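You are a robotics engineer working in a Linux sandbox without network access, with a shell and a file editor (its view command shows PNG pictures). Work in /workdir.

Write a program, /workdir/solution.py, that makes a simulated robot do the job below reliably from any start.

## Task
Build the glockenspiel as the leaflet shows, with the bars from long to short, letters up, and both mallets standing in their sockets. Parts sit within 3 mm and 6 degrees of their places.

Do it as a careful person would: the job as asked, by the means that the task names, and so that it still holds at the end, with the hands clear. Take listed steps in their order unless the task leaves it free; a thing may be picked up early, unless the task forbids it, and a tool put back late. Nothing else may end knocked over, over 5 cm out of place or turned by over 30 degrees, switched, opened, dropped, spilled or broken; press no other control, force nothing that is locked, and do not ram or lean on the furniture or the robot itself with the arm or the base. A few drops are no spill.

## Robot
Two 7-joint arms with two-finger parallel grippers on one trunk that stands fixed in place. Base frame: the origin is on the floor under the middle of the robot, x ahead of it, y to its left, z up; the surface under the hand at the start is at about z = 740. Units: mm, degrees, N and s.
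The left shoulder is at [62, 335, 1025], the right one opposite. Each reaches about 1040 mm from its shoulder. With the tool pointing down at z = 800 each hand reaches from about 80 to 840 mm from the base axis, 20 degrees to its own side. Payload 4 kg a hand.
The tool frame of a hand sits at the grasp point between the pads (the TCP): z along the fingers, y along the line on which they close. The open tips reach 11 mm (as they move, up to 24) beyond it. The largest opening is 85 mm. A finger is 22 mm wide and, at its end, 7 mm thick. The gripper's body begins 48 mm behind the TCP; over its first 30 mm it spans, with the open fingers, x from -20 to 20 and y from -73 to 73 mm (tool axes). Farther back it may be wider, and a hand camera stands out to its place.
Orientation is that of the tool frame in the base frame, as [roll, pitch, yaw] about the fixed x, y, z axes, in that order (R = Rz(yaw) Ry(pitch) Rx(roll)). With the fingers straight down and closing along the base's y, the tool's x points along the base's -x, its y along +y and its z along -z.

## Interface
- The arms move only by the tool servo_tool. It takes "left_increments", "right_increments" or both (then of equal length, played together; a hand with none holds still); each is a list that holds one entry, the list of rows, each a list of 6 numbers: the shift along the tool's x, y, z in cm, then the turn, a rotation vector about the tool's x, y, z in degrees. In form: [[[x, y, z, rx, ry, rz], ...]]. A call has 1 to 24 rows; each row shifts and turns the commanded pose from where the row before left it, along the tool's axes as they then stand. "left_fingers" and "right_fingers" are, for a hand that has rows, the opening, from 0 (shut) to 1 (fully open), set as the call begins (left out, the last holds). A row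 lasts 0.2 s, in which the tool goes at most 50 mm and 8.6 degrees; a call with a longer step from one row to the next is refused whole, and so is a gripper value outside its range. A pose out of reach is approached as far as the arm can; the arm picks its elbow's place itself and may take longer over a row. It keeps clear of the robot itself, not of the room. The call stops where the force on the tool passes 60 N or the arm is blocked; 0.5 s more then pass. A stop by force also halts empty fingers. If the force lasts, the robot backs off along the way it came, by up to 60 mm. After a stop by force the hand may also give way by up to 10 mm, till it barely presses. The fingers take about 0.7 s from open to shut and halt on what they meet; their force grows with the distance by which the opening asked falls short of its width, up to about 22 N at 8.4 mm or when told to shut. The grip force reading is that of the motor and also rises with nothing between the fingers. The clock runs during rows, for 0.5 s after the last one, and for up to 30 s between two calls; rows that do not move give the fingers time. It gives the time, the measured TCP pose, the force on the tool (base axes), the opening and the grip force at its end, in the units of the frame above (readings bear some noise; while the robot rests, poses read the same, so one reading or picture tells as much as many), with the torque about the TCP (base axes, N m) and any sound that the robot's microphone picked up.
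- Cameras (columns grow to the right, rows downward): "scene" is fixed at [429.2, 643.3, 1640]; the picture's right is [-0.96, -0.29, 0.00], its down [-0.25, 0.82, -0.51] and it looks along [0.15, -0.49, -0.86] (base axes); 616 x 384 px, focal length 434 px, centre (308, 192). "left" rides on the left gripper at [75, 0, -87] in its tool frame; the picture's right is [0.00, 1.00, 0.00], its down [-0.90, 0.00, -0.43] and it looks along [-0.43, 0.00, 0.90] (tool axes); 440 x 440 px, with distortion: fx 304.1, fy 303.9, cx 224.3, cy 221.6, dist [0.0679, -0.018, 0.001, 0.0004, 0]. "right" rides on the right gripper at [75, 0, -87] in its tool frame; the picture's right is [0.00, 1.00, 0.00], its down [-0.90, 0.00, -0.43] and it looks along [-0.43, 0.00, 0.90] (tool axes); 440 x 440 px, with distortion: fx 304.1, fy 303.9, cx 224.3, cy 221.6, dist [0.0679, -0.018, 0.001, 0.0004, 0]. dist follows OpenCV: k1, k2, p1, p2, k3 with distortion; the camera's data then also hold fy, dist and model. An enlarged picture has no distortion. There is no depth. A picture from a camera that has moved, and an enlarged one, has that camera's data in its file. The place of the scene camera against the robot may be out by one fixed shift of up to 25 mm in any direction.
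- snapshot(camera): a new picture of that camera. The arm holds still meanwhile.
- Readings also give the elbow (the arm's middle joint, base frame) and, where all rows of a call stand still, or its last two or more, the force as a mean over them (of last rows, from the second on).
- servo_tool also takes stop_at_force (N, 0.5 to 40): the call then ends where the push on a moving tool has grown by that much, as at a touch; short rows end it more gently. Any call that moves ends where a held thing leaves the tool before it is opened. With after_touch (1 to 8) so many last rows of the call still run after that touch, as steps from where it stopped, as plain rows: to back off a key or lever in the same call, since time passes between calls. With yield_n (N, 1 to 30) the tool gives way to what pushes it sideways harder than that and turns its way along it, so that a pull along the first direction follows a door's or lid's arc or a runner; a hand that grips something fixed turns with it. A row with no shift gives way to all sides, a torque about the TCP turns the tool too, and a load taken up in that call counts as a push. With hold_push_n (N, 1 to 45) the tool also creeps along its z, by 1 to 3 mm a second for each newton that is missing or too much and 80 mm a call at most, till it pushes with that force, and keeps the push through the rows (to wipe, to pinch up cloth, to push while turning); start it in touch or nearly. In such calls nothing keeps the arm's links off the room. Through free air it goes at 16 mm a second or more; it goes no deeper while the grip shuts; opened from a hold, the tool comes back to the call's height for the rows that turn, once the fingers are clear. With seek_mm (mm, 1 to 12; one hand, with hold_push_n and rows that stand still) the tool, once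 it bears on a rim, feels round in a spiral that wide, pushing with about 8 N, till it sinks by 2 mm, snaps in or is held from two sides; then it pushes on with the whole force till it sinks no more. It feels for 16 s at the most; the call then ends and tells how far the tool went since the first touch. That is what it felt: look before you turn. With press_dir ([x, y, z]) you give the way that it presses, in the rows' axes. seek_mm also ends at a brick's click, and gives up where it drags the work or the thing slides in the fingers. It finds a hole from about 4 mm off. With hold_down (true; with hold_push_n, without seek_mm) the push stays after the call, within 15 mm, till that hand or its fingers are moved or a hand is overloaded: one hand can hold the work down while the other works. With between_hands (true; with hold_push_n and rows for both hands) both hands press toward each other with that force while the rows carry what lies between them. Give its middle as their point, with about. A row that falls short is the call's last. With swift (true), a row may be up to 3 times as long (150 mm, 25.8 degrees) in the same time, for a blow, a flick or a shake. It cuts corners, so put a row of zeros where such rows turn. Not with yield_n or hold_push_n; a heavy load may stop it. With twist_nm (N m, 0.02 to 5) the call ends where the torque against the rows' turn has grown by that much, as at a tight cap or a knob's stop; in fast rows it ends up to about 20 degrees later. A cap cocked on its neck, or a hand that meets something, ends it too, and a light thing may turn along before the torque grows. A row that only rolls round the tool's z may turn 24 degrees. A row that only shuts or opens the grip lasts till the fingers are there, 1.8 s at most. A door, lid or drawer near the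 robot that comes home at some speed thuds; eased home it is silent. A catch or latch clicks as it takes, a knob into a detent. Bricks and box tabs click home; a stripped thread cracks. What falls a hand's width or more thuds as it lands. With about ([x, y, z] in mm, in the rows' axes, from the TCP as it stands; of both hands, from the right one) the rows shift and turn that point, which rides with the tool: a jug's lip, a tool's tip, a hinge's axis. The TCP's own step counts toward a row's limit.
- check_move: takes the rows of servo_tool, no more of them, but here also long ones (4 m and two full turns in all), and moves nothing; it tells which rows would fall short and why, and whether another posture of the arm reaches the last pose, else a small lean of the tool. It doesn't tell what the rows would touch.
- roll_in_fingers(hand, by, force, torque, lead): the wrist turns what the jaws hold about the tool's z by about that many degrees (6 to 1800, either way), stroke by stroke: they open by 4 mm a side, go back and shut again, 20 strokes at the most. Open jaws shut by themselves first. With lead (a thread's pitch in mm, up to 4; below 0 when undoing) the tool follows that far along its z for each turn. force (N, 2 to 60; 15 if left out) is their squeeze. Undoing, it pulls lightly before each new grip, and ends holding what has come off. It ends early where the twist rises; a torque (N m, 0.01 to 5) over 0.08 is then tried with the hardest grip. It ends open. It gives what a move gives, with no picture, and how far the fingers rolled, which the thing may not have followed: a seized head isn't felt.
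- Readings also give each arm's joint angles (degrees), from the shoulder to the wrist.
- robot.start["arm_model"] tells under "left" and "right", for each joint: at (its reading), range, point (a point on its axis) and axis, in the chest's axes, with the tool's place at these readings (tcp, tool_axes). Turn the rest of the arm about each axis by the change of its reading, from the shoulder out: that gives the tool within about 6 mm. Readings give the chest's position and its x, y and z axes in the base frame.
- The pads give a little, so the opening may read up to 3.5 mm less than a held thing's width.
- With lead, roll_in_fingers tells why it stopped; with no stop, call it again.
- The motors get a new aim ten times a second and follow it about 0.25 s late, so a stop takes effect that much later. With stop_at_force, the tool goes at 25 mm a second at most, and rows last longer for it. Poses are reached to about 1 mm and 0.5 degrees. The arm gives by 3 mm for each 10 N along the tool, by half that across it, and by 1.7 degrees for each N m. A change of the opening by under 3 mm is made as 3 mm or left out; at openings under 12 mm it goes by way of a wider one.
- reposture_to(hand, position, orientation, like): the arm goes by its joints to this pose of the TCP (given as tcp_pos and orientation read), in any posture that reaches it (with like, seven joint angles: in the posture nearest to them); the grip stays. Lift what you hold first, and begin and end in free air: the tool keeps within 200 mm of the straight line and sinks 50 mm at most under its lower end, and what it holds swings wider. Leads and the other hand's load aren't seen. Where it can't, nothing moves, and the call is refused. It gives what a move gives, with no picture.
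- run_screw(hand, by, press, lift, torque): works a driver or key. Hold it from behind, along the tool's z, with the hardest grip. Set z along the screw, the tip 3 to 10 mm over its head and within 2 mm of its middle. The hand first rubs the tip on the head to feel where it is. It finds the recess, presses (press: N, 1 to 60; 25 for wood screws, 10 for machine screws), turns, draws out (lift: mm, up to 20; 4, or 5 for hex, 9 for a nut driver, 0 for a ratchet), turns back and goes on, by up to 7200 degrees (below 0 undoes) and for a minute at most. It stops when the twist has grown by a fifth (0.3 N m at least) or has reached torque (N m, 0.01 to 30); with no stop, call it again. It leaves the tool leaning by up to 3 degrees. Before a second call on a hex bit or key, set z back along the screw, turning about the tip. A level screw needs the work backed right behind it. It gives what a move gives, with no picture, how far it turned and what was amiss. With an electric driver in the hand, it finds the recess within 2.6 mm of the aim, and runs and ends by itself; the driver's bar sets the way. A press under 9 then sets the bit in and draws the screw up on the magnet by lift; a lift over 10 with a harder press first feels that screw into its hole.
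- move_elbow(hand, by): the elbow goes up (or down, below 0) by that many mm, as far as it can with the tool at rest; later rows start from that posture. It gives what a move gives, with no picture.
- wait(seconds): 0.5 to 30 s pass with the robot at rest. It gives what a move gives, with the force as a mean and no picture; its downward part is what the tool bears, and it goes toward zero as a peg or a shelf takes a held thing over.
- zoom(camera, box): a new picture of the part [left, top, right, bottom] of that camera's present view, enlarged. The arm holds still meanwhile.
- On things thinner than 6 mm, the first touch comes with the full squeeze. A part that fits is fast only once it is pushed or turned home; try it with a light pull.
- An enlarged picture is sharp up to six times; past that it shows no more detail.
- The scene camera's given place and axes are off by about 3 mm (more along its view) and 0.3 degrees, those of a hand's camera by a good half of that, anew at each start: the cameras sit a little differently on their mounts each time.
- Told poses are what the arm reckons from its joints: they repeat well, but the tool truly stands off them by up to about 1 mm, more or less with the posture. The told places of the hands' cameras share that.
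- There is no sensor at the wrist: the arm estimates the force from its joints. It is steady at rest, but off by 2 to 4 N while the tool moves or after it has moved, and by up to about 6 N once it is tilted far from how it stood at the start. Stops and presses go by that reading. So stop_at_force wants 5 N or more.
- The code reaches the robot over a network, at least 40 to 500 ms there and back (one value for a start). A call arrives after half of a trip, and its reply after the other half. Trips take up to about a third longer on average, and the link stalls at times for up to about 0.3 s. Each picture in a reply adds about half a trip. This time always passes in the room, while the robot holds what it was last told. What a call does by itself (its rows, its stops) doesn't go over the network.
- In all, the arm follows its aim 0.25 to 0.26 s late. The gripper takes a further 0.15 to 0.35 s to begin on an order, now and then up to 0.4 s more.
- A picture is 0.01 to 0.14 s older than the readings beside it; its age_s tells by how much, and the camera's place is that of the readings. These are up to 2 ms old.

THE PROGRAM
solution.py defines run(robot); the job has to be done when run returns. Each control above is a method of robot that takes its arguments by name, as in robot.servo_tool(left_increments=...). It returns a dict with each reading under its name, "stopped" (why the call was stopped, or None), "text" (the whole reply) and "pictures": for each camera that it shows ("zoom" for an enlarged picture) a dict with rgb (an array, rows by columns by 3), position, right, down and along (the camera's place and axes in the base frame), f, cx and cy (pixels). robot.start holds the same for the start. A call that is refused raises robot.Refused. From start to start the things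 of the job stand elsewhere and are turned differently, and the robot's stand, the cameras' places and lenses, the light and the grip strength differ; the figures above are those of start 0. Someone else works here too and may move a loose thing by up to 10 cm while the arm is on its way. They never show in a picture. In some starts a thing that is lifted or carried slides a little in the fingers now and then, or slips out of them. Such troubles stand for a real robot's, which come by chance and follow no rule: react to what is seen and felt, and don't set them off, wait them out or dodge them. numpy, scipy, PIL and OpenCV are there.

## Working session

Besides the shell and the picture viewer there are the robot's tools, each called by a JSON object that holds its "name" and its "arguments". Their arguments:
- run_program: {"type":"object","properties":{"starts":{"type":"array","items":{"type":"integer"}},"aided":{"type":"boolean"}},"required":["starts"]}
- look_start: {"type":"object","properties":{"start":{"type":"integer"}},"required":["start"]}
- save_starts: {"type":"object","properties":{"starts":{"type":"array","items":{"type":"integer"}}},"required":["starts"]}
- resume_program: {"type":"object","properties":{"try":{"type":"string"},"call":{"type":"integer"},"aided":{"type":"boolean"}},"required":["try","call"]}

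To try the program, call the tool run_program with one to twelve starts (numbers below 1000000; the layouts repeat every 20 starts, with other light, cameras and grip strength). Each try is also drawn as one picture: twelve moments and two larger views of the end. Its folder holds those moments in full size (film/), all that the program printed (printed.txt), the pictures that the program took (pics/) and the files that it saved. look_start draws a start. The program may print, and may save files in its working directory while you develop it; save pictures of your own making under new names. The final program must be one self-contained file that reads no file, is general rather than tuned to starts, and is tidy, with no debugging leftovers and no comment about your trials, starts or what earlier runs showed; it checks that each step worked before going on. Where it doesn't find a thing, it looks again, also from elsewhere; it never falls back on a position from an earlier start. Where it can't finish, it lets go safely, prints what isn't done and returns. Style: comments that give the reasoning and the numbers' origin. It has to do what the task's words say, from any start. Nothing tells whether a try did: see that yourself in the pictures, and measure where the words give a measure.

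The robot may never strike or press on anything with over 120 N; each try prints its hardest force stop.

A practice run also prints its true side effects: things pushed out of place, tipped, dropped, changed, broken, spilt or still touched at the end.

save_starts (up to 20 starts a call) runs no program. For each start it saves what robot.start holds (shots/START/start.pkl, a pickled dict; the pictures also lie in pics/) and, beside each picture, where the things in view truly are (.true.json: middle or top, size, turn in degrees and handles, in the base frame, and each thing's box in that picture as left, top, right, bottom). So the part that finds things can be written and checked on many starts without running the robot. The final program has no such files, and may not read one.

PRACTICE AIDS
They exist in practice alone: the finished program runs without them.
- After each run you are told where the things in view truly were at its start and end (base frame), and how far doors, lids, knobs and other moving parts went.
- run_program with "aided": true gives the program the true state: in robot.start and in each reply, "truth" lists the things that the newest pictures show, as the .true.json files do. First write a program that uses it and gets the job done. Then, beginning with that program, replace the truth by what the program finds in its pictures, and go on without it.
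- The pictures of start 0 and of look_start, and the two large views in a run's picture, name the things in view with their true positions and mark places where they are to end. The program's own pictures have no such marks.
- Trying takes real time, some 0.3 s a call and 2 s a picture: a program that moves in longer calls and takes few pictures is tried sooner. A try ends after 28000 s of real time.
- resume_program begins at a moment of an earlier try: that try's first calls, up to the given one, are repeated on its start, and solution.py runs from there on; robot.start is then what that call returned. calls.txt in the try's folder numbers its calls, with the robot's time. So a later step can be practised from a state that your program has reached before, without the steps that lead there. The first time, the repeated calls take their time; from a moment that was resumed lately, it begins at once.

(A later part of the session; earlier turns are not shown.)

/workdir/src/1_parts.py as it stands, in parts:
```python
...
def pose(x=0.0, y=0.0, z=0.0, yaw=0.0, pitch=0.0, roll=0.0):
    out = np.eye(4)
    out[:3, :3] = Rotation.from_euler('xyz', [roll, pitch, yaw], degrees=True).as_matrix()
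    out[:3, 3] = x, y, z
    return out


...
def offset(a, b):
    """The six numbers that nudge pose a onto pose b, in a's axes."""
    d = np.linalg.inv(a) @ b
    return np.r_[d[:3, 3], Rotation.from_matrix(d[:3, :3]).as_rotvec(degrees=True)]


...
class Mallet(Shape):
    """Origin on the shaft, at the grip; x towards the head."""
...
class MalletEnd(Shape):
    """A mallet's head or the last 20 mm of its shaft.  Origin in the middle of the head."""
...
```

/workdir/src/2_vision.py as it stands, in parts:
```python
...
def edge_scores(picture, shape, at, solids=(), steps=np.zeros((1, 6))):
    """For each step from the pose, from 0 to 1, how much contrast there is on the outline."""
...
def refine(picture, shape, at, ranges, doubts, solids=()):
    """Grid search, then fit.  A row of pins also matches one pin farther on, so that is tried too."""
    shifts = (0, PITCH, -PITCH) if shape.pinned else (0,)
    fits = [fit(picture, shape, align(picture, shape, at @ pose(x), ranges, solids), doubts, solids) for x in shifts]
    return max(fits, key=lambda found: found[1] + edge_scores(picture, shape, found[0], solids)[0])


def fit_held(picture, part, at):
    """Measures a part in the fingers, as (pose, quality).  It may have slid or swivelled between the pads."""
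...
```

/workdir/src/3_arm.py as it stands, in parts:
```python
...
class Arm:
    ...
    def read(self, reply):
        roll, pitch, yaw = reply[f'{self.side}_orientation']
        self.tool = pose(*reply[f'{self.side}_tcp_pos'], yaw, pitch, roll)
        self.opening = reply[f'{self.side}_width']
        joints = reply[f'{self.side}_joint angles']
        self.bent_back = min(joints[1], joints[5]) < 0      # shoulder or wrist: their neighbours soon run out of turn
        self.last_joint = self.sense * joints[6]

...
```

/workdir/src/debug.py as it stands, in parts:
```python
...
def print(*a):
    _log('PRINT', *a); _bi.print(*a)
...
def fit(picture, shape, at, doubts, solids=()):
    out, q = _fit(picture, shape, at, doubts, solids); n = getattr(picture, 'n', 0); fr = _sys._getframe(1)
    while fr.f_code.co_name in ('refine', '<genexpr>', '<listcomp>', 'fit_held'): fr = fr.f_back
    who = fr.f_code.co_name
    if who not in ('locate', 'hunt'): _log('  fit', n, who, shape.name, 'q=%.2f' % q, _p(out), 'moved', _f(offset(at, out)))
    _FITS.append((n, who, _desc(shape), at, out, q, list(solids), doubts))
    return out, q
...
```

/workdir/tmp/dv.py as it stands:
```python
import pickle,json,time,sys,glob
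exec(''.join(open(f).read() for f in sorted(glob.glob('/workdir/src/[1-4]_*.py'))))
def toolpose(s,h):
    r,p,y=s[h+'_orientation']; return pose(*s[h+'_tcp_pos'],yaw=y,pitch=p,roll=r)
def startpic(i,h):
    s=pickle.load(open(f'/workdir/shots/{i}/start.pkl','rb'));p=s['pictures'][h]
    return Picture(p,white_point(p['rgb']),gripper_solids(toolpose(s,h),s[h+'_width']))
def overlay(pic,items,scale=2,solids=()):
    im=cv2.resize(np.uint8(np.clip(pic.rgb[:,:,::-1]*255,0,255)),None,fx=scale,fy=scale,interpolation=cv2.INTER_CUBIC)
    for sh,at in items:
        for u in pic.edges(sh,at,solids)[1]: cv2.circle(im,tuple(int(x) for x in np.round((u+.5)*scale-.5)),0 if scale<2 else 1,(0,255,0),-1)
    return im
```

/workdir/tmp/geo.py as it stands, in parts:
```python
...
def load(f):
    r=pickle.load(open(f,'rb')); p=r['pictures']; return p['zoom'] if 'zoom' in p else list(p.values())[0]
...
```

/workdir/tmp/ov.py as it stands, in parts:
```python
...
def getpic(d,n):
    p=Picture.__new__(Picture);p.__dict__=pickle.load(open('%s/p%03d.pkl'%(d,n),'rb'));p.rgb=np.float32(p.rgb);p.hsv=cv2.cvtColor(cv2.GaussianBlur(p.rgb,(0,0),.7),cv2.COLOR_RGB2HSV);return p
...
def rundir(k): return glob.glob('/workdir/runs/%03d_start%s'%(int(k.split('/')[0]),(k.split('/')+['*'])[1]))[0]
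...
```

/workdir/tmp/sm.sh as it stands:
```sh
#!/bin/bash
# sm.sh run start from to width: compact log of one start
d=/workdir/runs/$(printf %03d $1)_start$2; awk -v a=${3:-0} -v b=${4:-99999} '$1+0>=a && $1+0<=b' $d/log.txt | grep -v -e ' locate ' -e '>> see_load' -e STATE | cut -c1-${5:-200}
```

View /workdir/tmp/a.png

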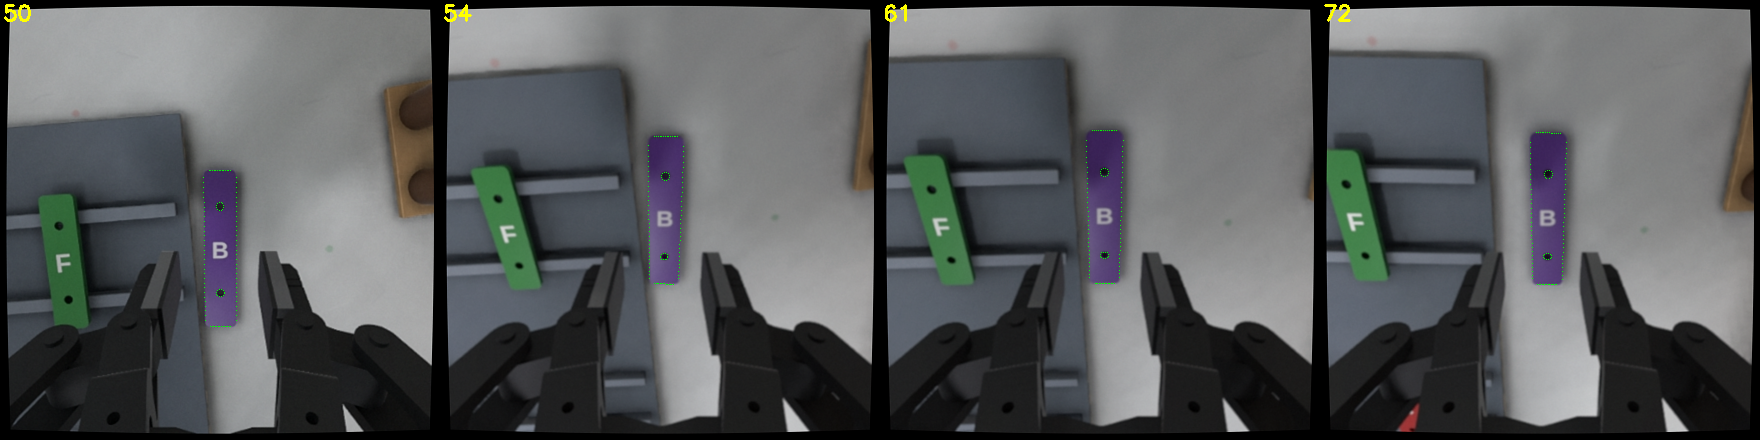

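```bash
cd /workdir && tmp/sm.sh 34 49 672 800 230 | grep -vE 'STATE|>> see_load|>> thread' | sed 's/ ey [-0-9]*//; s/  */ /g; s/stopped in row \([0-9]*\).*/STOP\1/' | cut -c1-190 | grep -v 'follow . 1 ' | head -90; ls runs/034_start49 runs/034_start49/film | head -30 | tr '\n' ' '
```

```text
 676 servo 368 move r 23 [427.0 -463.4 873.8|-179.9 0.0 2.5] lag [0.09 -0.33 0.15 0.10 -0.00 -0.00] w 20.4 F [1.5, 2.5, -0.3] q [-8, 24, 16, 112, -9, 44, 32] 
 676 look 98 right [427.0 -463.4 873.8|-179.9 0.0 2.5] 20.4
 676 fit 98 inspect mallet q=1.00 [416.1 -467.1 757.4|-0.0 -0.0 2.5] moved [0.01 -0.31 0.37 -0.00 -0.00 0.00]
 676 fit 98 inspect mallet q=1.00 [416.0 -467.1 757.0|-0.0 0.0 2.5] moved [-0.09 0.00 0.00 -0.00 0.00 0.00]
 676 >> pick right mallet 
 676 >> seize right mallet 
 678 servo 370 move r 4 [422.0 -466.7 805.0|-179.9 25.1 2.4] lag [0.44 -0.14 0.84 0.14 -0.10 0.09] w 20.4 F [1.3, 2.8, 2.5] q [-3, 46, 19, 93, -5, 66, 25] 
 679 servo 371 follow r 6 [421.4 -466.4 783.7|-179.9 25.0 2.4] lag [-0.39 -0.46 0.45 0.14 0.00 0.09] w 20.4 F [2.8, -0.3, 1.8] q [-3, 48, 19, 93, -6, 63, 25] 
 681 servo 372 follow r 7 [421.9 -466.6 774.1|-179.9 25.0 2.4] lag [-0.12 -0.24 -0.12 0.14 0.00 0.09] w 20.4 F [0.1, -0.2, 2.5] q [-3, 49, 18, 93, -6, 62, 25] 
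 683 servo 373 grip r 1 [421.8 -466.6 774.2|-179.9 25.0 2.4] lag [-0.25 -0.25 -0.16 0.14 0.00 0.09] w 6.0 F [-0.3, -0.1, 2.7] q [-3, 49, 18, 93, -6, 62, 25] 
 683 >> lift right
 684 servo 374 move r 2 [421.8 -466.6 819.5|-179.9 25.0 2.4] lag [-0.38 -0.25 -0.44 0.14 0.00 0.09] w 6.0 F [1.6, 0.0, 1.7] q [-3, 44, 19, 92, -4, 67, 25] 
 684 << lift True
 684 look 99 right [421.8 -466.6 819.5|-179.9 25.0 2.4] 6.0
 684 fit 99 see_load mallet's end q=1.00 [481.8 -465.6 803.6|0.1 0.0 2.4] moved [0.22 -0.21 0.34 -0.00 0.00 0.00]
 684 fit 99 see_load mallet q=0.80 [416.8 -468.3 803.4|0.1 -0.2 2.3] moved [0.04 -0.01 0.19 0.00 0.11 -0.01]
 684 held [2.2 1.5 16.7|-180.0 25.2 0.0] mount [-0.00 2.04 -1.37]
 684 >> insert right mallet 
 687 servo 376 move r 14 [393.6 -371.5 940.2|179.9 -6.7 48.6] lag [0.01 -0.51 -0.20 -0.08 -0.04 -0.20] w 6.0 F [0.9, -0.9, -1.2] q [-6, 9, 7, 118, -9, 49, 67] 
 690 servo 377 move r 13 [360.0 -257.9 920.7|179.7 -44.9 103.7] lag [-0.28 -0.45 0.40 -0.16 0.08 -0.13] w 6.0 F [-3.1, 0.1, 1.9] q [-23, 27, -1, 117, -37, 69, 149] 
 690 look 100 right [360.0 -257.9 920.7|179.7 -44.9 103.7] 6.0
 690 fit 100 see_load mallet's end q=0.69 [353.7 -227.6 979.3|-0.6 -70.1 104.1] moved [0.17 0.37 0.41 0.00 0.00 -0.00]
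 690 fit 100 see_load mallet q=0.76 [357.6 -247.2 917.3|-0.0 -71.4 103.5] moved [-0.12 0.61 -0.59 0.00 0.20 0.14]
 690 held [5.3 0.1 10.1|-179.9 26.5 0.2] mount [-0.00 2.04 -1.37]
 690 fit 100 see_frame frame q=0.94 [395.1 -86.5 739.0|0.0 -0.0 178.5] moved [0.03 0.30 -1.04 0.00 -0.00 -0.00]
 692 servo 379 move r 5 [309.5 -173.0 885.8|-179.9 -63.4 103.3] lag [-0.31 -0.97 0.28 0.02 -0.12 0.27] w 6.0 F [-3.1, 1.5, 1.4] q [-25, 43, -8, 128, -51, 64, 168] 
 697 servo 384 follow r 6 [311.0 -172.6 872.9|179.6 -63.6 103.7] lag [0.47 -0.40 -0.62 -0.12 0.08 0.09] w 6.0 F [-5.7, -1.4, 2.1] q [-29, 46, -13, 128, -49, 60, 167] 
 700 servo 385 follow r 24 [311.0 -172.7 862.6|179.7 -63.8 103.7] lag [16.14 -0.37 -8.54 -0.02 0.28 0.09] w 6.0 F [-3.2, -0.4, 1.8] q [-37, 50, -24, 127, -44, 52, 161] STOP13
 700 << thread False
 700 look 101 right [311.0 -172.7 862.6|179.7 -63.8 103.7] 6.0
 700 look 102 right [311.0 -172.7 862.6|179.7 -63.8 103.7] 6.0
 700 fit 102 see_foot [-0.55 -0.75]
 702 servo 388 move r 1 [311.0 -171.8 870.9|179.7 -63.5 103.7] lag [0.66 0.21 0.65 -0.02 -0.02 0.09] w 6.0 F [-3.6, -0.2, -0.9] q [-37, 48, -24, 127, -44, 53, 160] 
 702 servo 389 move r 1 [309.7 -171.4 886.9|179.7 -63.5 103.7] lag [0.87 -0.10 0.16 -0.02 -0.02 0.09] w 6.0 F [-4.3, 1.1, -0.3] q [-38, 46, -25, 128, -44, 55, 159] 
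 707 servo 394 follow r 6 [310.0 -171.9 873.0|179.7 -63.6 103.7] lag [0.92 0.25 0.04 -0.02 0.08 0.09] w 6.0 F [-5.1, -1.0, 0.9] q [-37, 48, -25, 127, -44, 53, 160] 
 710 servo 395 follow r 24 [310.2 -172.4 864.3|179.6 -63.8 103.8] lag [17.83 0.40 -8.98 -0.03 0.28 0.05] w 6.0 F [-5.5, 0.6, 2.8] q [-38, 50, -24, 127, -44, 52, 161] STOP11
 710 << thread False
 710 look 103 right [310.2 -172.4 864.3|179.6 -63.8 103.8] 6.0
 710 look 104 right [310.2 -172.4 864.3|179.6 -63.8 103.8] 6.0
 710 fit 104 see_foot [0.05 -0.45]
 711 servo 398 move r 1 [310.0 -172.3 872.8|179.6 -63.5 103.8] lag [0.51 -0.17 -0.09 -0.03 -0.02 0.04] w 6.0 F [-4.9, 2.1, 0.1] q [-38, 48, -25, 127, -44, 53, 160] 
 712 servo 399 move r 1 [309.0 -171.9 886.8|179.6 -63.5 103.7] lag [0.69 -0.56 0.02 -0.12 -0.02 0.09] w 6.0 F [-5.2, 0.1, 1.6] q [-38, 46, -25, 128, -44, 54, 158] 
 716 servo 403 follow r 6 [309.8 -172.2 872.8|179.6 -63.6 103.8] lag [0.60 0.01 -0.15 -0.03 0.08 0.05] w 6.0 F [-3.2, 0.0, 2.2] q [-38, 48, -25, 127, -44, 53, 160] 
 719 servo 404 follow r 24 [310.2 -172.7 863.5|179.6 -63.7 103.8] lag [16.95 0.35 -8.94 -0.03 0.18 0.05] w 6.0 F [-4.5, 1.2, 2.7] q [-38, 50, -25, 127, -44, 51, 161] STOP12
 719 << thread False
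 719 look 105 right [310.2 -172.7 863.5|179.6 -63.7 103.8] 6.0
 719 look 106 right [310.2 -172.7 863.5|179.6 -63.7 103.8] 6.0
 719 fit 106 see_foot [-0.10 -0.60]
 720 servo 407 move r 1 [309.4 -172.4 872.0|179.5 -63.5 103.9] lag [0.66 -0.71 0.20 -0.04 -0.02 0.00] w 6.0 F [-3.1, 0.9, -0.4] q [-38, 48, -25, 127, -44, 52, 160] 
 720 servo 408 move r 1 [308.9 -171.7 886.8|179.7 -63.5 103.8] lag [0.93 -0.39 0.50 0.07 -0.02 0.04] w 6.0 F [-4.7, -1.4, -1.6] q [-38, 46, -26, 128, -44, 54, 158] 
 725 servo 412 follow r 6 [309.9 -172.1 872.8|179.6 -63.6 103.8] lag [0.89 0.39 0.43 -0.03 0.08 0.05] w 6.0 F [-3.3, -0.4, 2.3] q [-38, 48, -25, 127, -43, 52, 160] 
 728 servo 413 follow r 24 [310.0 -172.8 863.0|179.6 -63.8 103.8] lag [16.74 0.38 -8.25 -0.03 0.28 0.05] w 6.0 F [-2.2, -2.3, 0.7] q [-38, 50, -25, 127, -43, 51, 161] STOP13
 728 << thread False
 728 >> lift right
 729 servo 414 move r 2 [309.6 -172.4 908.2|179.5 -63.3 104.3] lag [0.40 -0.29 0.34 0.31 -0.22 -0.18] w 6.0 F [-4.6, 0.4, -1.4] q [-39, 42, -27, 127, -43, 57, 155] 
 729 << lift True
 729 << insert False
 729 >> insert right mallet 
 730 servo 415 move r 5 [359.8 -253.2 916.5|179.8 -43.6 103.7] lag [0.29 0.09 -0.69 0.09 0.08 -0.01] w 6.0 F [-3.5, 1.7, 3.0] q [-37, 29, -22, 117, -30, 61, 139] 
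 730 look 107 right [359.8 -253.2 916.5|179.8 -43.6 103.7] 6.0
 730 fit 107 see_load mallet's end q=0.75 [352.2 -219.5 973.9|0.2 -70.1 103.4] moved [0.89 0.56 1.54 0.00 0.00 -0.00]
 730 fit 107 see_load mallet q=0.79 [357.6 -242.4 913.3|0.1 -68.7 103.5] moved [0.01 0.02 -0.15 -0.00 -0.13 0.03]
 730 held [5.8 0.4 9.9|-179.9 25.1 0.2] mount [-0.00 2.04 -1.37]
 730 fit 107 see_frame frame q=0.94 [395.2 -86.3 739.0|0.0 -0.0 178.5] moved [-0.09 -0.19 -0.98 0.00 -0.00 -0.00]
 732 servo 417 move r 4 [310.1 -172.3 884.8|180.0 -65.0 103.6] lag [-0.43 -0.08 0.68 0.18 0.11 0.11] w 6.0 F [-3.7, -0.1, 3.2] q [-40, 48, -27, 127, -42, 54, 157] 
 740 servo 423 follow r 18 [309.7 -172.0 871.4|179.2 -64.8 104.3] lag [-0.06 -0.41 0.05 0.01 -0.09 -0.19] w 6.0 F [-3.8, 0.3, 3.4] q [-40, 50, -27, 127, -42, 52, 159] 
 743 servo 424 follow r 24 [309.7 -172.5 864.7|178.9 -65.0 104.6] lag [18.89 -0.47 -9.36 -0.02 0.11 -0.31] w 6.0 F [-4.2, -1.6, 3.1] q [-40, 52, -27, 127, -42, 51, 160] STOP9
 743 << thread False
 743 look 108 right [309.7 -172.5 864.7|178.9 -65.0 104.6] 6.0
 743 look 109 right [309.7 -172.5 864.7|178.9 -65.0 104.6] 6.0
 743 fit 109 see_foot [-0.25 -0.15]
 744 servo 427 move r 1 [309.7 -172.3 872.7|178.9 -64.9 104.6] lag [0.08 0.05 0.18 -0.02 0.01 -0.32] w 6.0 F [-4.8, 0.7, -1.7] q [-40, 50, -28, 127, -42, 52, 159] 
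 744 servo 428 move r 1 [309.9 -171.7 885.2|178.9 -64.9 104.5] lag [-0.13 0.05 0.38 -0.11 0.01 -0.27] w 6.0 F [-4.1, 0.1, -0.2] q [-40, 48, -28, 127, -42, 53, 158] 
 751 servo 432 follow r 18 [309.9 -171.8 871.4|179.6 -64.7 103.9] lag [-0.05 -0.11 0.08 0.05 -0.19 -0.02] w 6.0 F [-4.6, 0.2, 2.2] q [-40, 50, -28, 127, -42, 51, 158] 
 753 servo 433 follow r 24 [309.9 -172.1 865.6|179.6 -64.9 103.9] lag [19.80 -0.12 -9.54 0.05 0.01 -0.02] w 6.0 F [-3.8, -1.5, 2.0] q [-40, 52, -28, 127, -42, 51, 159] STOP9
 753 << thread False
 753 look 110 right [309.9 -172.1 865.6|179.6 -64.9 103.9] 6.0
 753 look 111 right [309.9 -172.1 865.6|179.6 -64.9 103.9] 6.0
 753 fit 111 see_foot [-0.55 -0.30]
 754 servo 436 move r 1 [309.7 -172.0 873.5|179.7 -64.7 103.9] lag [-0.03 -0.17 0.17 0.15 -0.19 -0.02] w 6.0 F [-4.4, -0.3, 0.3] q [-40, 50, -28, 127, -42, 52, 158] 
 755 servo 437 move r 1 [309.1 -171.3 885.5|179.7 -64.6 103.8] lag [0.19 -0.28 0.36 0.06 -0.29 0.02] w 6.0 F [-4.7, 0.2, -1.3] q [-40, 48, -28, 127, -42, 53, 157] 
 762 servo 441 follow r 18 [309.8 -171.5 872.0|179.8 -64.8 103.7] lag [0.43 0.67 -0.31 0.07 -0.09 0.06] w 6.0 F [-4.4, 2.0, 2.2] q [-40, 51, -28, 127, -42, 51, 158] 
 764 servo 442 follow r 24 [309.9 -171.5 866.3|179.8 -65.0 103.7] lag [20.48 0.83 -9.73 0.07 0.11 0.07] w 6.0 F [-4.6, 0.9, -0.5] q [-40, 52, -28, 127, -42, 51, 159] STOP8
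 764 << thread False
 764 look 112 right [309.9 -171.5 866.3|179.8 -65.0 103.7] 6.0
 764 look 113 right [309.9 -171.5 866.3|179.8 -65.0 103.7] 6.0
 764 fit 113 see_foot [-0.40 -0.30]
 765 servo 445 move r 1 [309.5 -170.9 874.0|179.8 -64.8 103.7] lag [0.02 -0.25 0.74 0.07 -0.09 0.06] w 6.0 F [-4.6, 0.8, -1.3] q [-40, 50, -28, 127, -42, 51, 158] 
 766 servo 446 move r 1 [308.5 -170.5 886.1|180.0 -64.9 103.5] lag [0.87 -0.67 0.38 0.09 0.01 0.15] w 6.0 F [-6.8, 1.4, -0.6] q [-41, 48, -29, 127, -42, 53, 156] 
 772 servo 450 follow r 18 [309.2 -171.6 871.5|179.1 -65.0 104.3] lag [-0.21 -0.33 -0.49 -0.09 0.11 -0.19] w 6.0 F [-4.5, -0.2, 3.1] q [-41, 51, -29, 127, -41, 51, 158] 
runs/034_start49: calls.txt film film.png fits.pkl log.txt p001.pkl p002.pkl p003.pkl p004.pkl p005.pkl p006.pkl p007.pkl p008.pkl p009.pkl p010.pkl p011.pkl p012.pkl p013.pkl p014.pkl p015.pkl p016.pkl p017.pkl p018.pkl p019.pkl p020.pkl p021.pkl p022.pkl p023.pkl p024.pkl 
```

```bash
cd /workdir && tmp/sm.sh 34 49 772 800 230 | grep -vE 'STATE|>> see_load|>> thread' | sed 's/ ey [-0-9]*//; s/  */ /g; s/stopped in row \([0-9]*\).*/STOP\1/' | cut -c1-190 | head -50; echo; tmp/sm.sh 34 49 640 668 230 | grep -E 'servo|see_frame|held|see_foot|shows_seated m' | sed 's/ ey [-0-9]*//; s/  */ /g; s/stopped in row \([0-9]*\).*/STOP\1/' | cut -c1-190; python3 tmp/ov.py 34/49 1 4 100 101 102 116 117 118 119 97
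```

```text
 772 servo 450 follow r 18 [309.2 -171.6 871.5|179.1 -65.0 104.3] lag [-0.21 -0.33 -0.49 -0.09 0.11 -0.19] w 6.0 F [-4.5, -0.2, 3.1] q [-41, 51, -29, 127, -41, 51, 158] 
 774 servo 451 follow r 24 [309.6 -171.7 866.8|179.3 -65.1 104.1] lag [20.68 0.10 -10.49 -0.07 0.21 -0.10] w 6.0 F [-4.2, -0.4, 3.3] q [-41, 52, -29, 127, -41, 50, 159] STOP8
 774 << thread False
 774 >> lift right
 776 servo 452 move r 2 [308.2 -171.5 911.7|179.5 -65.0 103.9] lag [0.13 -1.32 0.51 -0.05 0.11 -0.02] w 6.0 F [-4.4, 0.5, -1.5] q [-42, 44, -31, 127, -41, 56, 154] 
 776 << lift True
 776 << insert False
 776 >> insert right mallet 
 777 servo 453 move r 5 [359.4 -251.1 915.0|179.7 -45.2 103.8] lag [0.28 0.03 0.38 0.05 0.31 -0.10] w 6.0 F [-2.3, 0.8, 3.9] q [-40, 31, -26, 117, -29, 61, 138] 
 777 look 114 right [359.4 -251.1 915.0|179.7 -45.2 103.8] 6.0
 777 fit 114 see_load mallet's end q=0.94 [350.3 -212.7 965.0|-0.1 -70.3 103.7] moved [-0.56 -0.09 -0.56 -0.00 0.00 0.00]
 777 fit 114 see_load mallet q=0.73 [357.7 -243.3 908.0|-0.1 -61.0 103.6] moved [-0.03 0.03 -0.30 -0.00 -0.20 -0.01]
 777 held [0.7 0.1 10.6|-179.9 15.8 0.2] mount [-0.00 2.04 -1.37]
 777 fit 114 see_frame frame q=0.92 [394.9 -86.3 738.9|0.0 -0.0 178.5] moved [0.28 0.04 -1.13 0.00 -0.00 -0.04]
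 779 servo 455 move r 5 [309.2 -171.3 888.0|179.5 -74.3 103.9] lag [-0.42 -0.65 0.64 0.01 0.11 0.04] w 6.0 F [-5.9, 1.6, 4.0] q [-45, 57, -31, 125, -40, 56, 159] 
 780 servo 456 follow r 1 [309.8 -171.2 885.4|179.5 -74.2 104.0] lag [-0.05 -0.04 0.49 0.11 0.01 0.01] w 6.0 F [-5.3, 0.8, 3.6] q [-44, 58, -30, 124, -40, 56, 159] 
 781 servo 457 follow r 1 [309.9 -171.2 883.2|179.5 -74.2 103.9] lag [-0.18 -0.01 0.75 0.01 0.01 0.04] w 6.0 F [-5.7, 0.0, 3.4] q [-44, 58, -30, 124, -40, 56, 159] 
 782 servo 458 follow r 1 [310.0 -171.3 881.7|179.5 -74.1 104.0] lag [0.32 0.05 0.72 0.11 -0.09 0.01] w 6.0 F [-4.8, 1.1, 2.4] q [-44, 58, -30, 124, -40, 56, 159] 
 786 servo 459 follow r 18 [310.8 -171.3 874.4|179.5 -74.2 104.0] lag [-0.02 0.83 0.62 0.11 0.01 0.01] w 6.0 F [-4.2, -0.7, 3.4] q [-46, 61, -33, 124, -37, 53, 157] 
 791 servo 460 follow r 24 [309.6 -171.8 848.1|179.4 -74.3 104.1] lag [1.43 -0.45 -0.00 0.11 0.11 -0.01] w 6.0 F [-4.7, 0.4, 6.1] q [-47, 66, -34, 123, -34, 50, 156] 
 792 servo 461 follow r 4 [309.5 -172.2 847.9|179.1 -74.6 104.3] lag [5.60 -0.62 -1.57 -0.00 0.41 -0.06] w 6.0 F [-4.8, 0.6, 4.8] q [-48, 66, -34, 123, -33, 50, 156] STOP4
 792 << thread True
 792 look 115 right [309.5 -172.2 847.9|179.1 -74.6 104.3] 6.0
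 792 look 116 right [309.5 -172.2 847.9|179.1 -74.6 104.3] 6.0
 792 fit 116 see_foot [5.75 2.25]
 792 << insert True
 792 >> seated right mallet 
 794 servo 464 grip r 1 [309.5 -172.1 847.9|179.1 -74.6 104.4] lag [0.03 0.02 0.09 0.10 0.41 -0.09] w 16.0 F [-4.8, 0.6, 3.6] q [-48, 66, -34, 123, -33, 50, 156] 
 795 servo 465 move r 2 [322.4 -223.3 863.0|-179.9 -74.0 103.2] lag [0.17 0.74 0.18 -0.06 -0.19 0.23] w 16.0 F [-5.1, 1.4, -1.1] q [-52, 62, -32, 117, -29, 60, 152] 
 796 servo 466 move r 3 [360.0 -252.6 918.3|179.2 -54.2 103.8] lag [0.29 0.47 -0.12 -0.38 0.01 -0.08] w 60.4 F [-4.3, 0.5, -0.1] q [-48, 39, -33, 115, -27, 63, 139] 
 796 look 117 right [360.0 -252.6 918.3|179.2 -54.2 103.8] 60.4
 796 >> shows_seated mallet 
 796 fit 117 see_frame frame q=0.96 [394.9 -86.1 738.9|0.0 -0.0 178.5] moved [-0.05 -0.21 -1.13 0.00 -0.00 0.01]
 796 fit 117 shows_seated mallet q=0.84 [307.1 -158.8 845.3|-80.1 -87.6 -101.5] moved [-0.61 0.19 0.27 0.00 0.42 0.36]
 796 << shows_seated True
 796 << seated True
 796 << put_on True
 796 PRINT The glockenspiel is built.
 796 >> park right

 642 servo 353 move r 14 [339.2 -239.5 923.3|-179.9 -44.5 118.2] lag [0.41 0.21 -0.23 -0.04 -0.11 0.19] w 6.0 F [-1.6, -0.2, 2.6] q [-24, 29, -13, 113, -27, 70, 146] 
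 642 held [1.9 -0.1 16.6|-179.9 25.3 0.1] mount [-0.00 2.04 -1.37]
 642 fit 94 see_frame frame q=0.92 [395.2 -86.5 738.8|0.0 -0.0 178.5] moved [0.49 -1.02 -1.19 0.00 -0.00 0.03]
 644 servo 355 move r 4 [270.0 -173.8 891.5|179.8 -64.5 118.7] lag [0.26 -0.55 0.92 0.06 -0.20 0.00] w 6.0 F [-3.7, 0.6, 2.9] q [-28, 45, -18, 124, -36, 64, 160] 
 644 servo 356 follow r 1 [270.8 -174.3 888.6|179.9 -64.6 118.7] lag [-0.00 -0.08 0.13 0.16 -0.10 0.00] w 6.0 F [-5.0, -1.1, 3.5] q [-28, 45, -18, 123, -36, 64, 160] 
 645 servo 357 follow r 1 [270.7 -174.2 887.0|179.9 -64.6 118.7] lag [0.40 -0.24 0.06 0.16 -0.10 0.00] w 6.0 F [-4.0, -1.2, 3.6] q [-28, 46, -18, 123, -36, 64, 160] 
 646 servo 358 follow r 1 [270.6 -174.2 885.0|179.9 -64.7 118.7] lag [0.44 -0.47 0.13 0.16 0.00 0.00] w 6.0 F [-3.6, -1.9, 2.8] q [-28, 46, -18, 123, -36, 64, 160] 
 648 servo 359 follow r 6 [270.7 -174.1 877.7|179.9 -64.6 118.7] lag [0.18 -0.34 0.30 0.16 -0.10 0.00] w 6.0 F [-2.9, -0.7, 0.8] q [-28, 47, -18, 123, -36, 63, 161] 
 653 servo 360 follow r 24 [270.9 -174.2 851.8|179.8 -64.7 118.8] lag [1.88 -0.20 -0.70 0.15 0.00 -0.04] w 6.0 F [-3.7, 0.2, 6.9] q [-32, 53, -24, 123, -32, 57, 158] 
 655 servo 361 follow r 4 [270.4 -174.0 851.8|179.8 -64.7 118.8] lag [6.25 -0.54 -2.31 0.15 0.00 -0.04] w 6.0 F [-3.6, 0.6, 4.1] q [-32, 53, -24, 123, -32, 57, 158] STOP4
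 655 fit 96 see_foot [-0.40 -0.30]
 656 servo 364 grip r 1 [270.4 -174.0 851.8|179.8 -64.7 118.7] lag [0.00 -0.00 0.00 0.06 0.00 0.00] w 16.0 F [-3.5, 0.3, 3.1] q [-32, 53, -24, 123, -32, 57, 158] 
 658 servo 365 move r 2 [294.9 -218.2 874.7|179.8 -64.6 118.8] lag [-0.89 0.51 -0.47 0.15 -0.10 -0.04] w 16.0 F [-3.2, 0.5, 0.9] q [-36, 50, -22, 116, -27, 67, 155] 
 659 servo 366 move r 3 [340.4 -238.8 921.4|179.8 -44.7 118.6] lag [-0.56 0.64 0.09 -0.03 0.00 -0.01] w 60.4 F [-3.0, -0.7, 0.5] q [-30, 31, -22, 112, -24, 68, 142] 
 659 fit 97 see_frame frame q=0.94 [395.1 -86.2 739.1|0.0 -0.0 178.5] moved [0.07 -0.34 -0.89 0.00 -0.00 0.04]
 659 fit 97 shows_seated mallet q=0.93 [263.8 -157.8 846.8|-177.8 -87.7 -3.7] moved [0.72 0.53 0.39 -0.00 -0.33 0.09]Traceback (most recent call last):
  File "/workdir/tmp/ov.py", line 17, in <module>
    for u in p.edges(mk(f[2]),f[4],f[6])[1]: cv2.circle(im,tuple(int(x) for x in np.round((u+.5)*sc-.5)),0 if sc<1.9 else 1,(0,255,0) if f[1]!='see_load' else (255,0,255),-1)
                     ~~^^^^^^
  File "/workdir/tmp/ov.py", line 6, in mk
    s=globals()[d[0]](*([d[1]] if d[1] is not None else []))
TypeError: MalletEnd.__init__() missing 1 required positional argument: 'end'
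```

View /workdir/tmp/a.png

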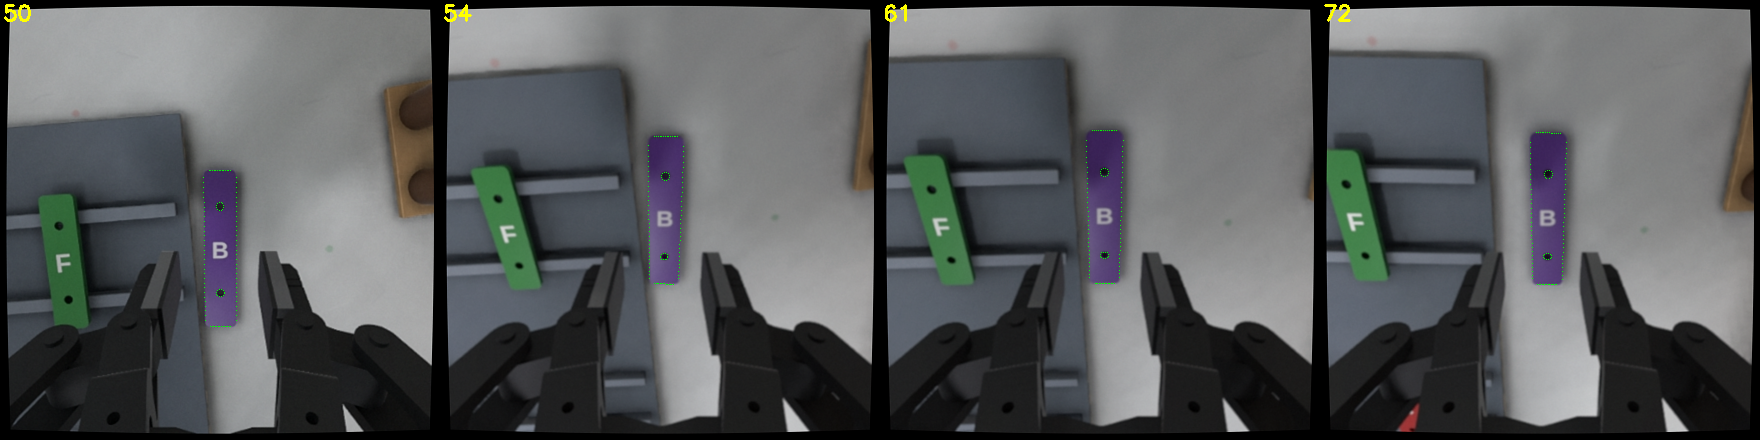

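```bash
cd /workdir && cat tmp/ov.py; sed -i "s/for f in F\b/for f in F/" tmp/ov.py
```

```text
# ov.py rundir scale cols n n n : overlay the fits of those looks
exec(open('/workdir/tmp/dv.py').read())
def getpic(d,n):
    p=Picture.__new__(Picture);p.__dict__=pickle.load(open('%s/p%03d.pkl'%(d,n),'rb'));p.rgb=np.float32(p.rgb);p.hsv=cv2.cvtColor(cv2.GaussianBlur(p.rgb,(0,0),.7),cv2.COLOR_RGB2HSV);return p
def mk(d):
    s=globals()[d[0]](*([d[1]] if d[1] is not None else []))
    if d[0]=='Frame': s.fitted=[(mk(p),a) for p,a in d[2]]
    return s
def rundir(k): return glob.glob('/workdir/runs/%03d_start%s'%(int(k.split('/')[0]),(k.split('/')+['*'])[1]))[0]
if __name__=='__main__' and sys.argv[0].endswith('ov.py'):
    d=rundir(sys.argv[1]);sc=float(sys.argv[2]);cols=int(sys.argv[3]);F=pickle.load(open(d+'/fits.pkl','rb'));ims=[]
    for n in map(int,sys.argv[4:]):
        p=getpic(d,n);im=overlay(p,[],sc);best={}
        for f in F:
            if f[0]==n and f[1]!='exact_seat' and (f[1]!='locate' or f[5]>.5): best[(f[1],f[2][0],f[2][1],tuple(np.round(f[4][:2,3]/30)) if f[1]=='locate' else 0)]=f
        for f in best.values():
            for u in p.edges(mk(f[2]),f[4],f[6])[1]: cv2.circle(im,tuple(int(x) for x in np.round((u+.5)*sc-.5)),0 if sc<1.9 else 1,(0,255,0) if f[1]!='see_load' else (255,0,255),-1)
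        cv2.putText(im,str(n),(3,20),0,.7,(0,255,255),2);ims.append(im)
    while len(ims)%cols: ims.append(im*0)
    cv2.imwrite('/workdir/tmp/a.png',np.vstack([np.hstack(ims[k:k+cols]) for k in range(0,len(ims),cols)]))
```

```bash
cd /workdir && sed -i "s/if f\[0\]==n and f\[1\]!='exact_seat'/if f[0]==n and f[2][0]!='MalletEnd' and f[1]!='exact_seat'/" tmp/ov.py && python3 tmp/ov.py 34/49 1 4 99 100 107 114 101 115 116 117
```

```text
(no output)
```

View /workdir/tmp/a.png

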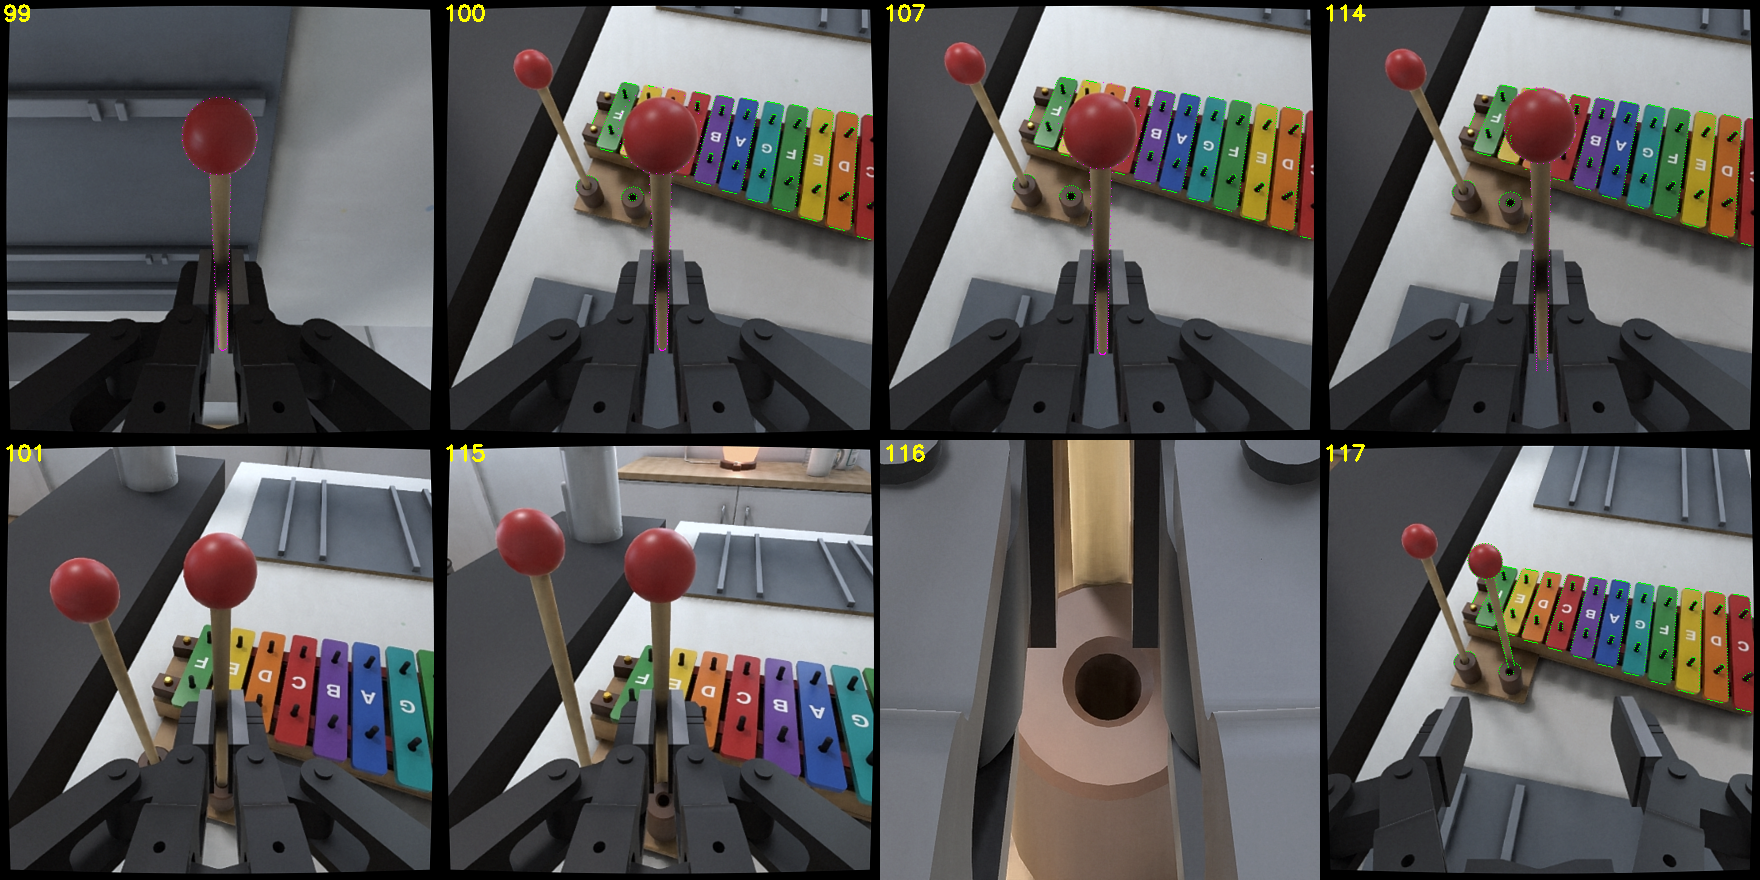

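```bash
cd /workdir; for d in runs/034_start* runs/033_start*; do echo -n "${d#runs/}: "; t=$(grep -m1 'put_on mallet' $d/log.txt | awk '{print $1}'); awk -v t=$t '$1+0>=t' $d/log.txt | grep -E "held|see_foot|mallet's end|<< thread F|>> seize" | sed -E "s/.*mallet's end q=([0-9.]+).*/h\1/; s/.*held \[([-0-9.]+) [-0-9.]+ ([-0-9.]+)\|[-0-9.]+ ([-0-9.]+) .*/(\1 \2 \3)/; s/.*see_foot /F/; s/.*thread F.*/X/; s/.*seize.*/|/" | tr '\n' ' '; echo; done | cut -c1-330; cat tmp/mal.py; cat tmp/dv.py
```

```text
034_start44: | h1.00 (0.7 19.2 25.2) h1.00 (1.5 20.5 25.2) F[-0.70 -0.30] | h1.00 (1.9 19.0 25.4) h1.00 (2.1 20.6 25.3) F[-0.40 0.60] 
034_start45: | h1.00 (1.6 17.2 25.3) h1.00 (2.4 17.6 25.1) F[-0.10 0.45] | h1.00 (1.8 18.2 24.9) h1.00 (2.8 17.9 24.8) F[0.50 0.15] 
034_start46: | h1.00 (2.8 18.9 25.0) h1.00 (3.3 19.8 24.9) F[-2.65 0.75] | h1.00 (1.8 19.1 25.0) h0.95 (1.4 20.6 24.8) F[-2.35 0.15] 
034_start47: | h1.00 (1.0 17.4 25.1) h1.00 (2.7 19.4 25.1) F[-0.55 -0.75] | h1.00 (1.4 17.4 24.8) h1.00 (1.9 18.6 24.9) F[-0.55 -0.90] 
034_start48: | h1.00 (2.2 18.2 25.0) h1.00 (2.9 19.1 24.9) F[-0.40 0.30] | h1.00 (1.7 17.4 25.1) h1.00 (2.4 18.3 24.8) F[-0.10 0.15] 
034_start49: | h1.00 (1.8 16.9 25.4) h0.90 (1.9 16.6 25.3) F[-0.40 -0.30] | h1.00 (2.2 16.7 25.2) h0.69 (5.3 10.1 26.5) X F[-0.55 -0.75] X F[0.05 -0.45] X F[-0.10 -0.60] X h0.75 (5.8 9.9 25.1) X F[-0.25 -0.15] X F[-0.55 -0.30] X F[-0.40 -0.30] X h0.94 (0.7 10.6 15.8) F[5.75 2.25] 
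034_start50: | h1.00 (1.5 17.0 24.9) h1.00 (0.7 17.2 24.9) F[-0.40 -0.30] | h1.00 (2.2 17.3 25.0) h1.00 (1.4 17.1 25.0) F[0.20 -0.60] 
034_start51: | h1.00 (1.6 16.5 25.0) h1.00 (1.0 16.4 24.4) F[-0.25 0.15] | h1.00 (1.0 15.8 25.4) h0.94 (0.8 16.5 25.5) F[-0.55 0.30] 
034_start52: | h1.00 (1.3 17.0 25.0) h1.00 (0.4 17.1 25.1) F[0.20 -0.45] | h1.00 (1.2 17.8 24.9) h0.94 (0.8 17.5 24.8) F[0.95 -0.15] 
034_start53: | h1.00 (0.8 17.9 25.1) h1.00 (3.0 18.4 24.9) F[-0.55 -0.30] | h1.00 (1.1 17.6 25.2) h1.00 (2.9 18.5 25.1) F[-0.25 -0.15] 
033_start12: | h1.00 (1.1 17.0 25.3) | | h1.00 (1.7 17.2 25.3) h1.00 (0.7 18.6 25.4) F[-0.25 -1.20] | h1.00 (1.0 16.4 24.9) | | h1.00 (1.2 17.3 25.0) h0.85 (1.8 18.1 25.1) F[-1.00 -0.45] 
033_start18: | h1.00 (1.9 17.2 24.9) | | h1.00 (2.1 17.7 25.2) h0.85 (4.1 18.0 25.2) F[-0.85 0.00] | h1.00 (1.8 17.7 25.1) | | | h1.00 (2.0 17.1 25.5) h0.90 (3.5 18.0 25.4) F[-0.70 0.00] 
033_start2: | h1.00 (1.4 17.5 24.7) | | h1.00 (1.6 16.7 24.9) h1.00 (3.0 17.6 24.7) F[0.35 -0.30] | h1.00 (1.3 16.7 24.6) | | h1.00 (1.6 17.0 25.0) h1.00 (3.0 18.7 25.2) F[-0.55 -0.60] 
033_start5: | h1.00 (1.5 17.4 24.4) | | | h1.00 (2.8 17.1 24.8) h1.00 (2.6 16.6 24.8) F[0.05 -0.90] | h0.94 (1.5 16.7 25.4) | | h1.00 (1.9 17.1 24.9) h1.00 (1.9 17.2 24.7) F[0.80 -0.30] 
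# collects mallet sequences from logs -> tmp/mal.pkl
exec(open('/workdir/tmp/ov.py').read().split("if __name__")[0])
import re
out=[]
for d in sorted(glob.glob('/workdir/runs/0[12][0-9]_start*')):
    if int(d.split('/')[-1][:3])<15: continue
    try: F=pickle.load(open(d+'/fits.pkl','rb'))
    except Exception: continue
    L=open(d+'/log.txt').read().split('\n');seq=None;state=None
    for l in L:
        w=l.split()
        if len(w)<3: continue
        if w[1]=='>>' and w[2]=='pick' and 'mallet' in l: seq=dict(d=d,ev=[]);out.append(seq)
        elif w[1]=='>>' and w[2] in('put_on','lay_down','seated','find'):
            if seq and w[2]=='seated': seq['ev'].append(('seated',))
            seq=None
        elif seq is not None:
            if w[1]=='fit' and w[3] in('see_load','see_foot','see_frame'):
                e=(w[3],int(w[2]))
                if e not in seq['ev']: seq['ev'].append(e)
            if w[1]=='<<' and w[2]=='thread': seq['ev'].append(('thread',w[3]=='True'))
    for s in out:
        if s['d']==d: s['F']={e:[f for f in F if f[0]==e[1] and f[1]==e[0]] for e in s['ev'] if e[0].startswith('see')}
out=[s for s in out if any(e[0]=='thread' for e in s['ev']) or sum(e[0]=='see_load' for e in s['ev'])>1]
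pickle.dump(out,open('/workdir/tmp/mal.pkl','wb'))
for s in out: print(s['d'].split('/')[-1],''.join({'see_load':'L','see_foot':'f','see_frame':'','seated':'!'}.get(e[0],'') if e[0]!='thread' else 'xD'[e[1]] for e in s['ev']),end=' | ')
print(len(out))
import pickle,json,time,sys,glob
exec(''.join(open(f).read() for f in sorted(glob.glob('/workdir/src/[1-4]_*.py'))))
def toolpose(s,h):
    r,p,y=s[h+'_orientation']; return pose(*s[h+'_tcp_pos'],yaw=y,pitch=p,roll=r)
def startpic(i,h):
    s=pickle.load(open(f'/workdir/shots/{i}/start.pkl','rb'));p=s['pictures'][h]
    return Picture(p,white_point(p['rgb']),gripper_solids(toolpose(s,h),s[h+'_width']))
def overlay(pic,items,scale=2,solids=()):
    im=cv2.resize(np.uint8(np.clip(pic.rgb[:,:,::-1]*255,0,255)),None,fx=scale,fy=scale,interpolation=cv2.INTER_CUBIC)
    for sh,at in items:
        for u in pic.edges(sh,at,solids)[1]: cv2.circle(im,tuple(int(x) for x in np.round((u+.5)*scale-.5)),0 if scale<2 else 1,(0,255,0),-1)
    return im
```

```bash
cd /workdir && cat > tmp/m13.py <<'EOF'
exec(open('/workdir/tmp/ov.py').read().split("if __name__")[0])
d=rundir('34/49');F=pickle.load(open(d+'/fits.pkl','rb'))
def got(n): return [f for f in F if f[0]==n and f[1]=='see_load' and f[2][0]=='Mallet'][-1]
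p99=getpic(d,99);held=np.linalg.inv(p99.tool)@got(99)[4]
rows=[[],[]]
for n in (99,100,107,114,101,113):
    p=getpic(d,n);H=MalletEnd(Mallet.head)
    at=p.tool@held@pose(*Mallet.head)
    o,q=fit(p,H,at,(3,2,3,0,0,0));print(n,'from old',np.round(offset(at,o)[:3],1),q,edge_scores(p,H,o),end=' | ')
    o2,q=refine(p,H,at,(6,3,13,0,0,0),(3,2,3,0,0,0));print('wide',np.round(offset(at,o2)[:3],1),q,edge_scores(p,H,o2))
    im=overlay(p,[(H,o2)],3);rows[0].append(im[240:540,510:810])
    m,_=fit_held(p,Mallet(),p.tool@held);im=overlay(p,[(Mallet(),m)],3);rows[1].append(im[900:1200,510:810])
cv2.imwrite('/workdir/tmp/a.png',np.vstack([np.hstack(r) for r in rows]))
EOF
python3 tmp/m13.py; for d in runs/034_start* runs/033_start*; do t=$(grep -m1 'put_on mallet' $d/log.txt | awk '{print $1}'); awk -v t=$t '$1+0>=t' $d/log.txt | grep -E "see_frame|see_foot" | grep -B1 see_foot | sed -E 's/.*frame q=([0-9.]+) \[[-0-9.]+ [-0-9.]+ ([0-9.]+).*/z\2/; s/.*see_foot \[([-0-9.]+).*/F\1;/' | grep -v '^--' | tr '\n' ' '; done; echo
```

```text
99 from old [-0.1  0.  -0.1] 1.0 [0.89312829] | wide [-0.1  0.  -0.1] 1.0 [0.89312829]
100 from old [ 0.2 -0.3  0.3] 0.35 [0.52239543] | wide [5.8 0.4 6.9] 0.6875 [0.73348817]
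107 from old [ 0.7  1.1 -1.4] 0.85 [0.76439675] | wide [6.2 0.9 4.8] 0.75 [0.73674614]
114 from old [-1.4  0.2 -2.1] 0.4375 [0.44647357] | wide [ 0.3  1.1 -4.4] 0.9375 [0.8517953]
101 from old [ 0.9  1.3 -1.2] 0.9375 [0.95894912] | wide [ 0.9  1.3 -1.3] 0.9375 [0.95904547]
113 from old [ 0. -0.  0.] 0.0 [0.] | wide [ 0. -0.  0.] 0.0 [0.]
z740.1 F-0.70; z739.4 F-0.40; z741.4 F-0.10; z739.5 F0.50; z742.1 F-2.65; z742.0 F-2.35; z740.1 F-0.55; z740.3 F-0.55; z742.6 F-0.40; z741.9 F-0.10; z738.8 F-0.40; z739.0 F-0.55; F0.05; F-0.10; z739.0 F-0.25; F-0.55; F-0.40; z738.9 F5.75; z738.7 F-0.40; z738.1 F0.20; z740.7 F-0.25; z739.9 F-0.55; z738.5 F0.20; z738.6 F0.95; z738.4 F-0.55; z738.0 F-0.25; z737.9 F-0.25; z739.4 F-1.00; z740.8 F-0.85; z741.1 F-0.70; z740.4 F0.35; z740.4 F-0.55; z738.8 F0.05; z738.2 F0.80; 
```

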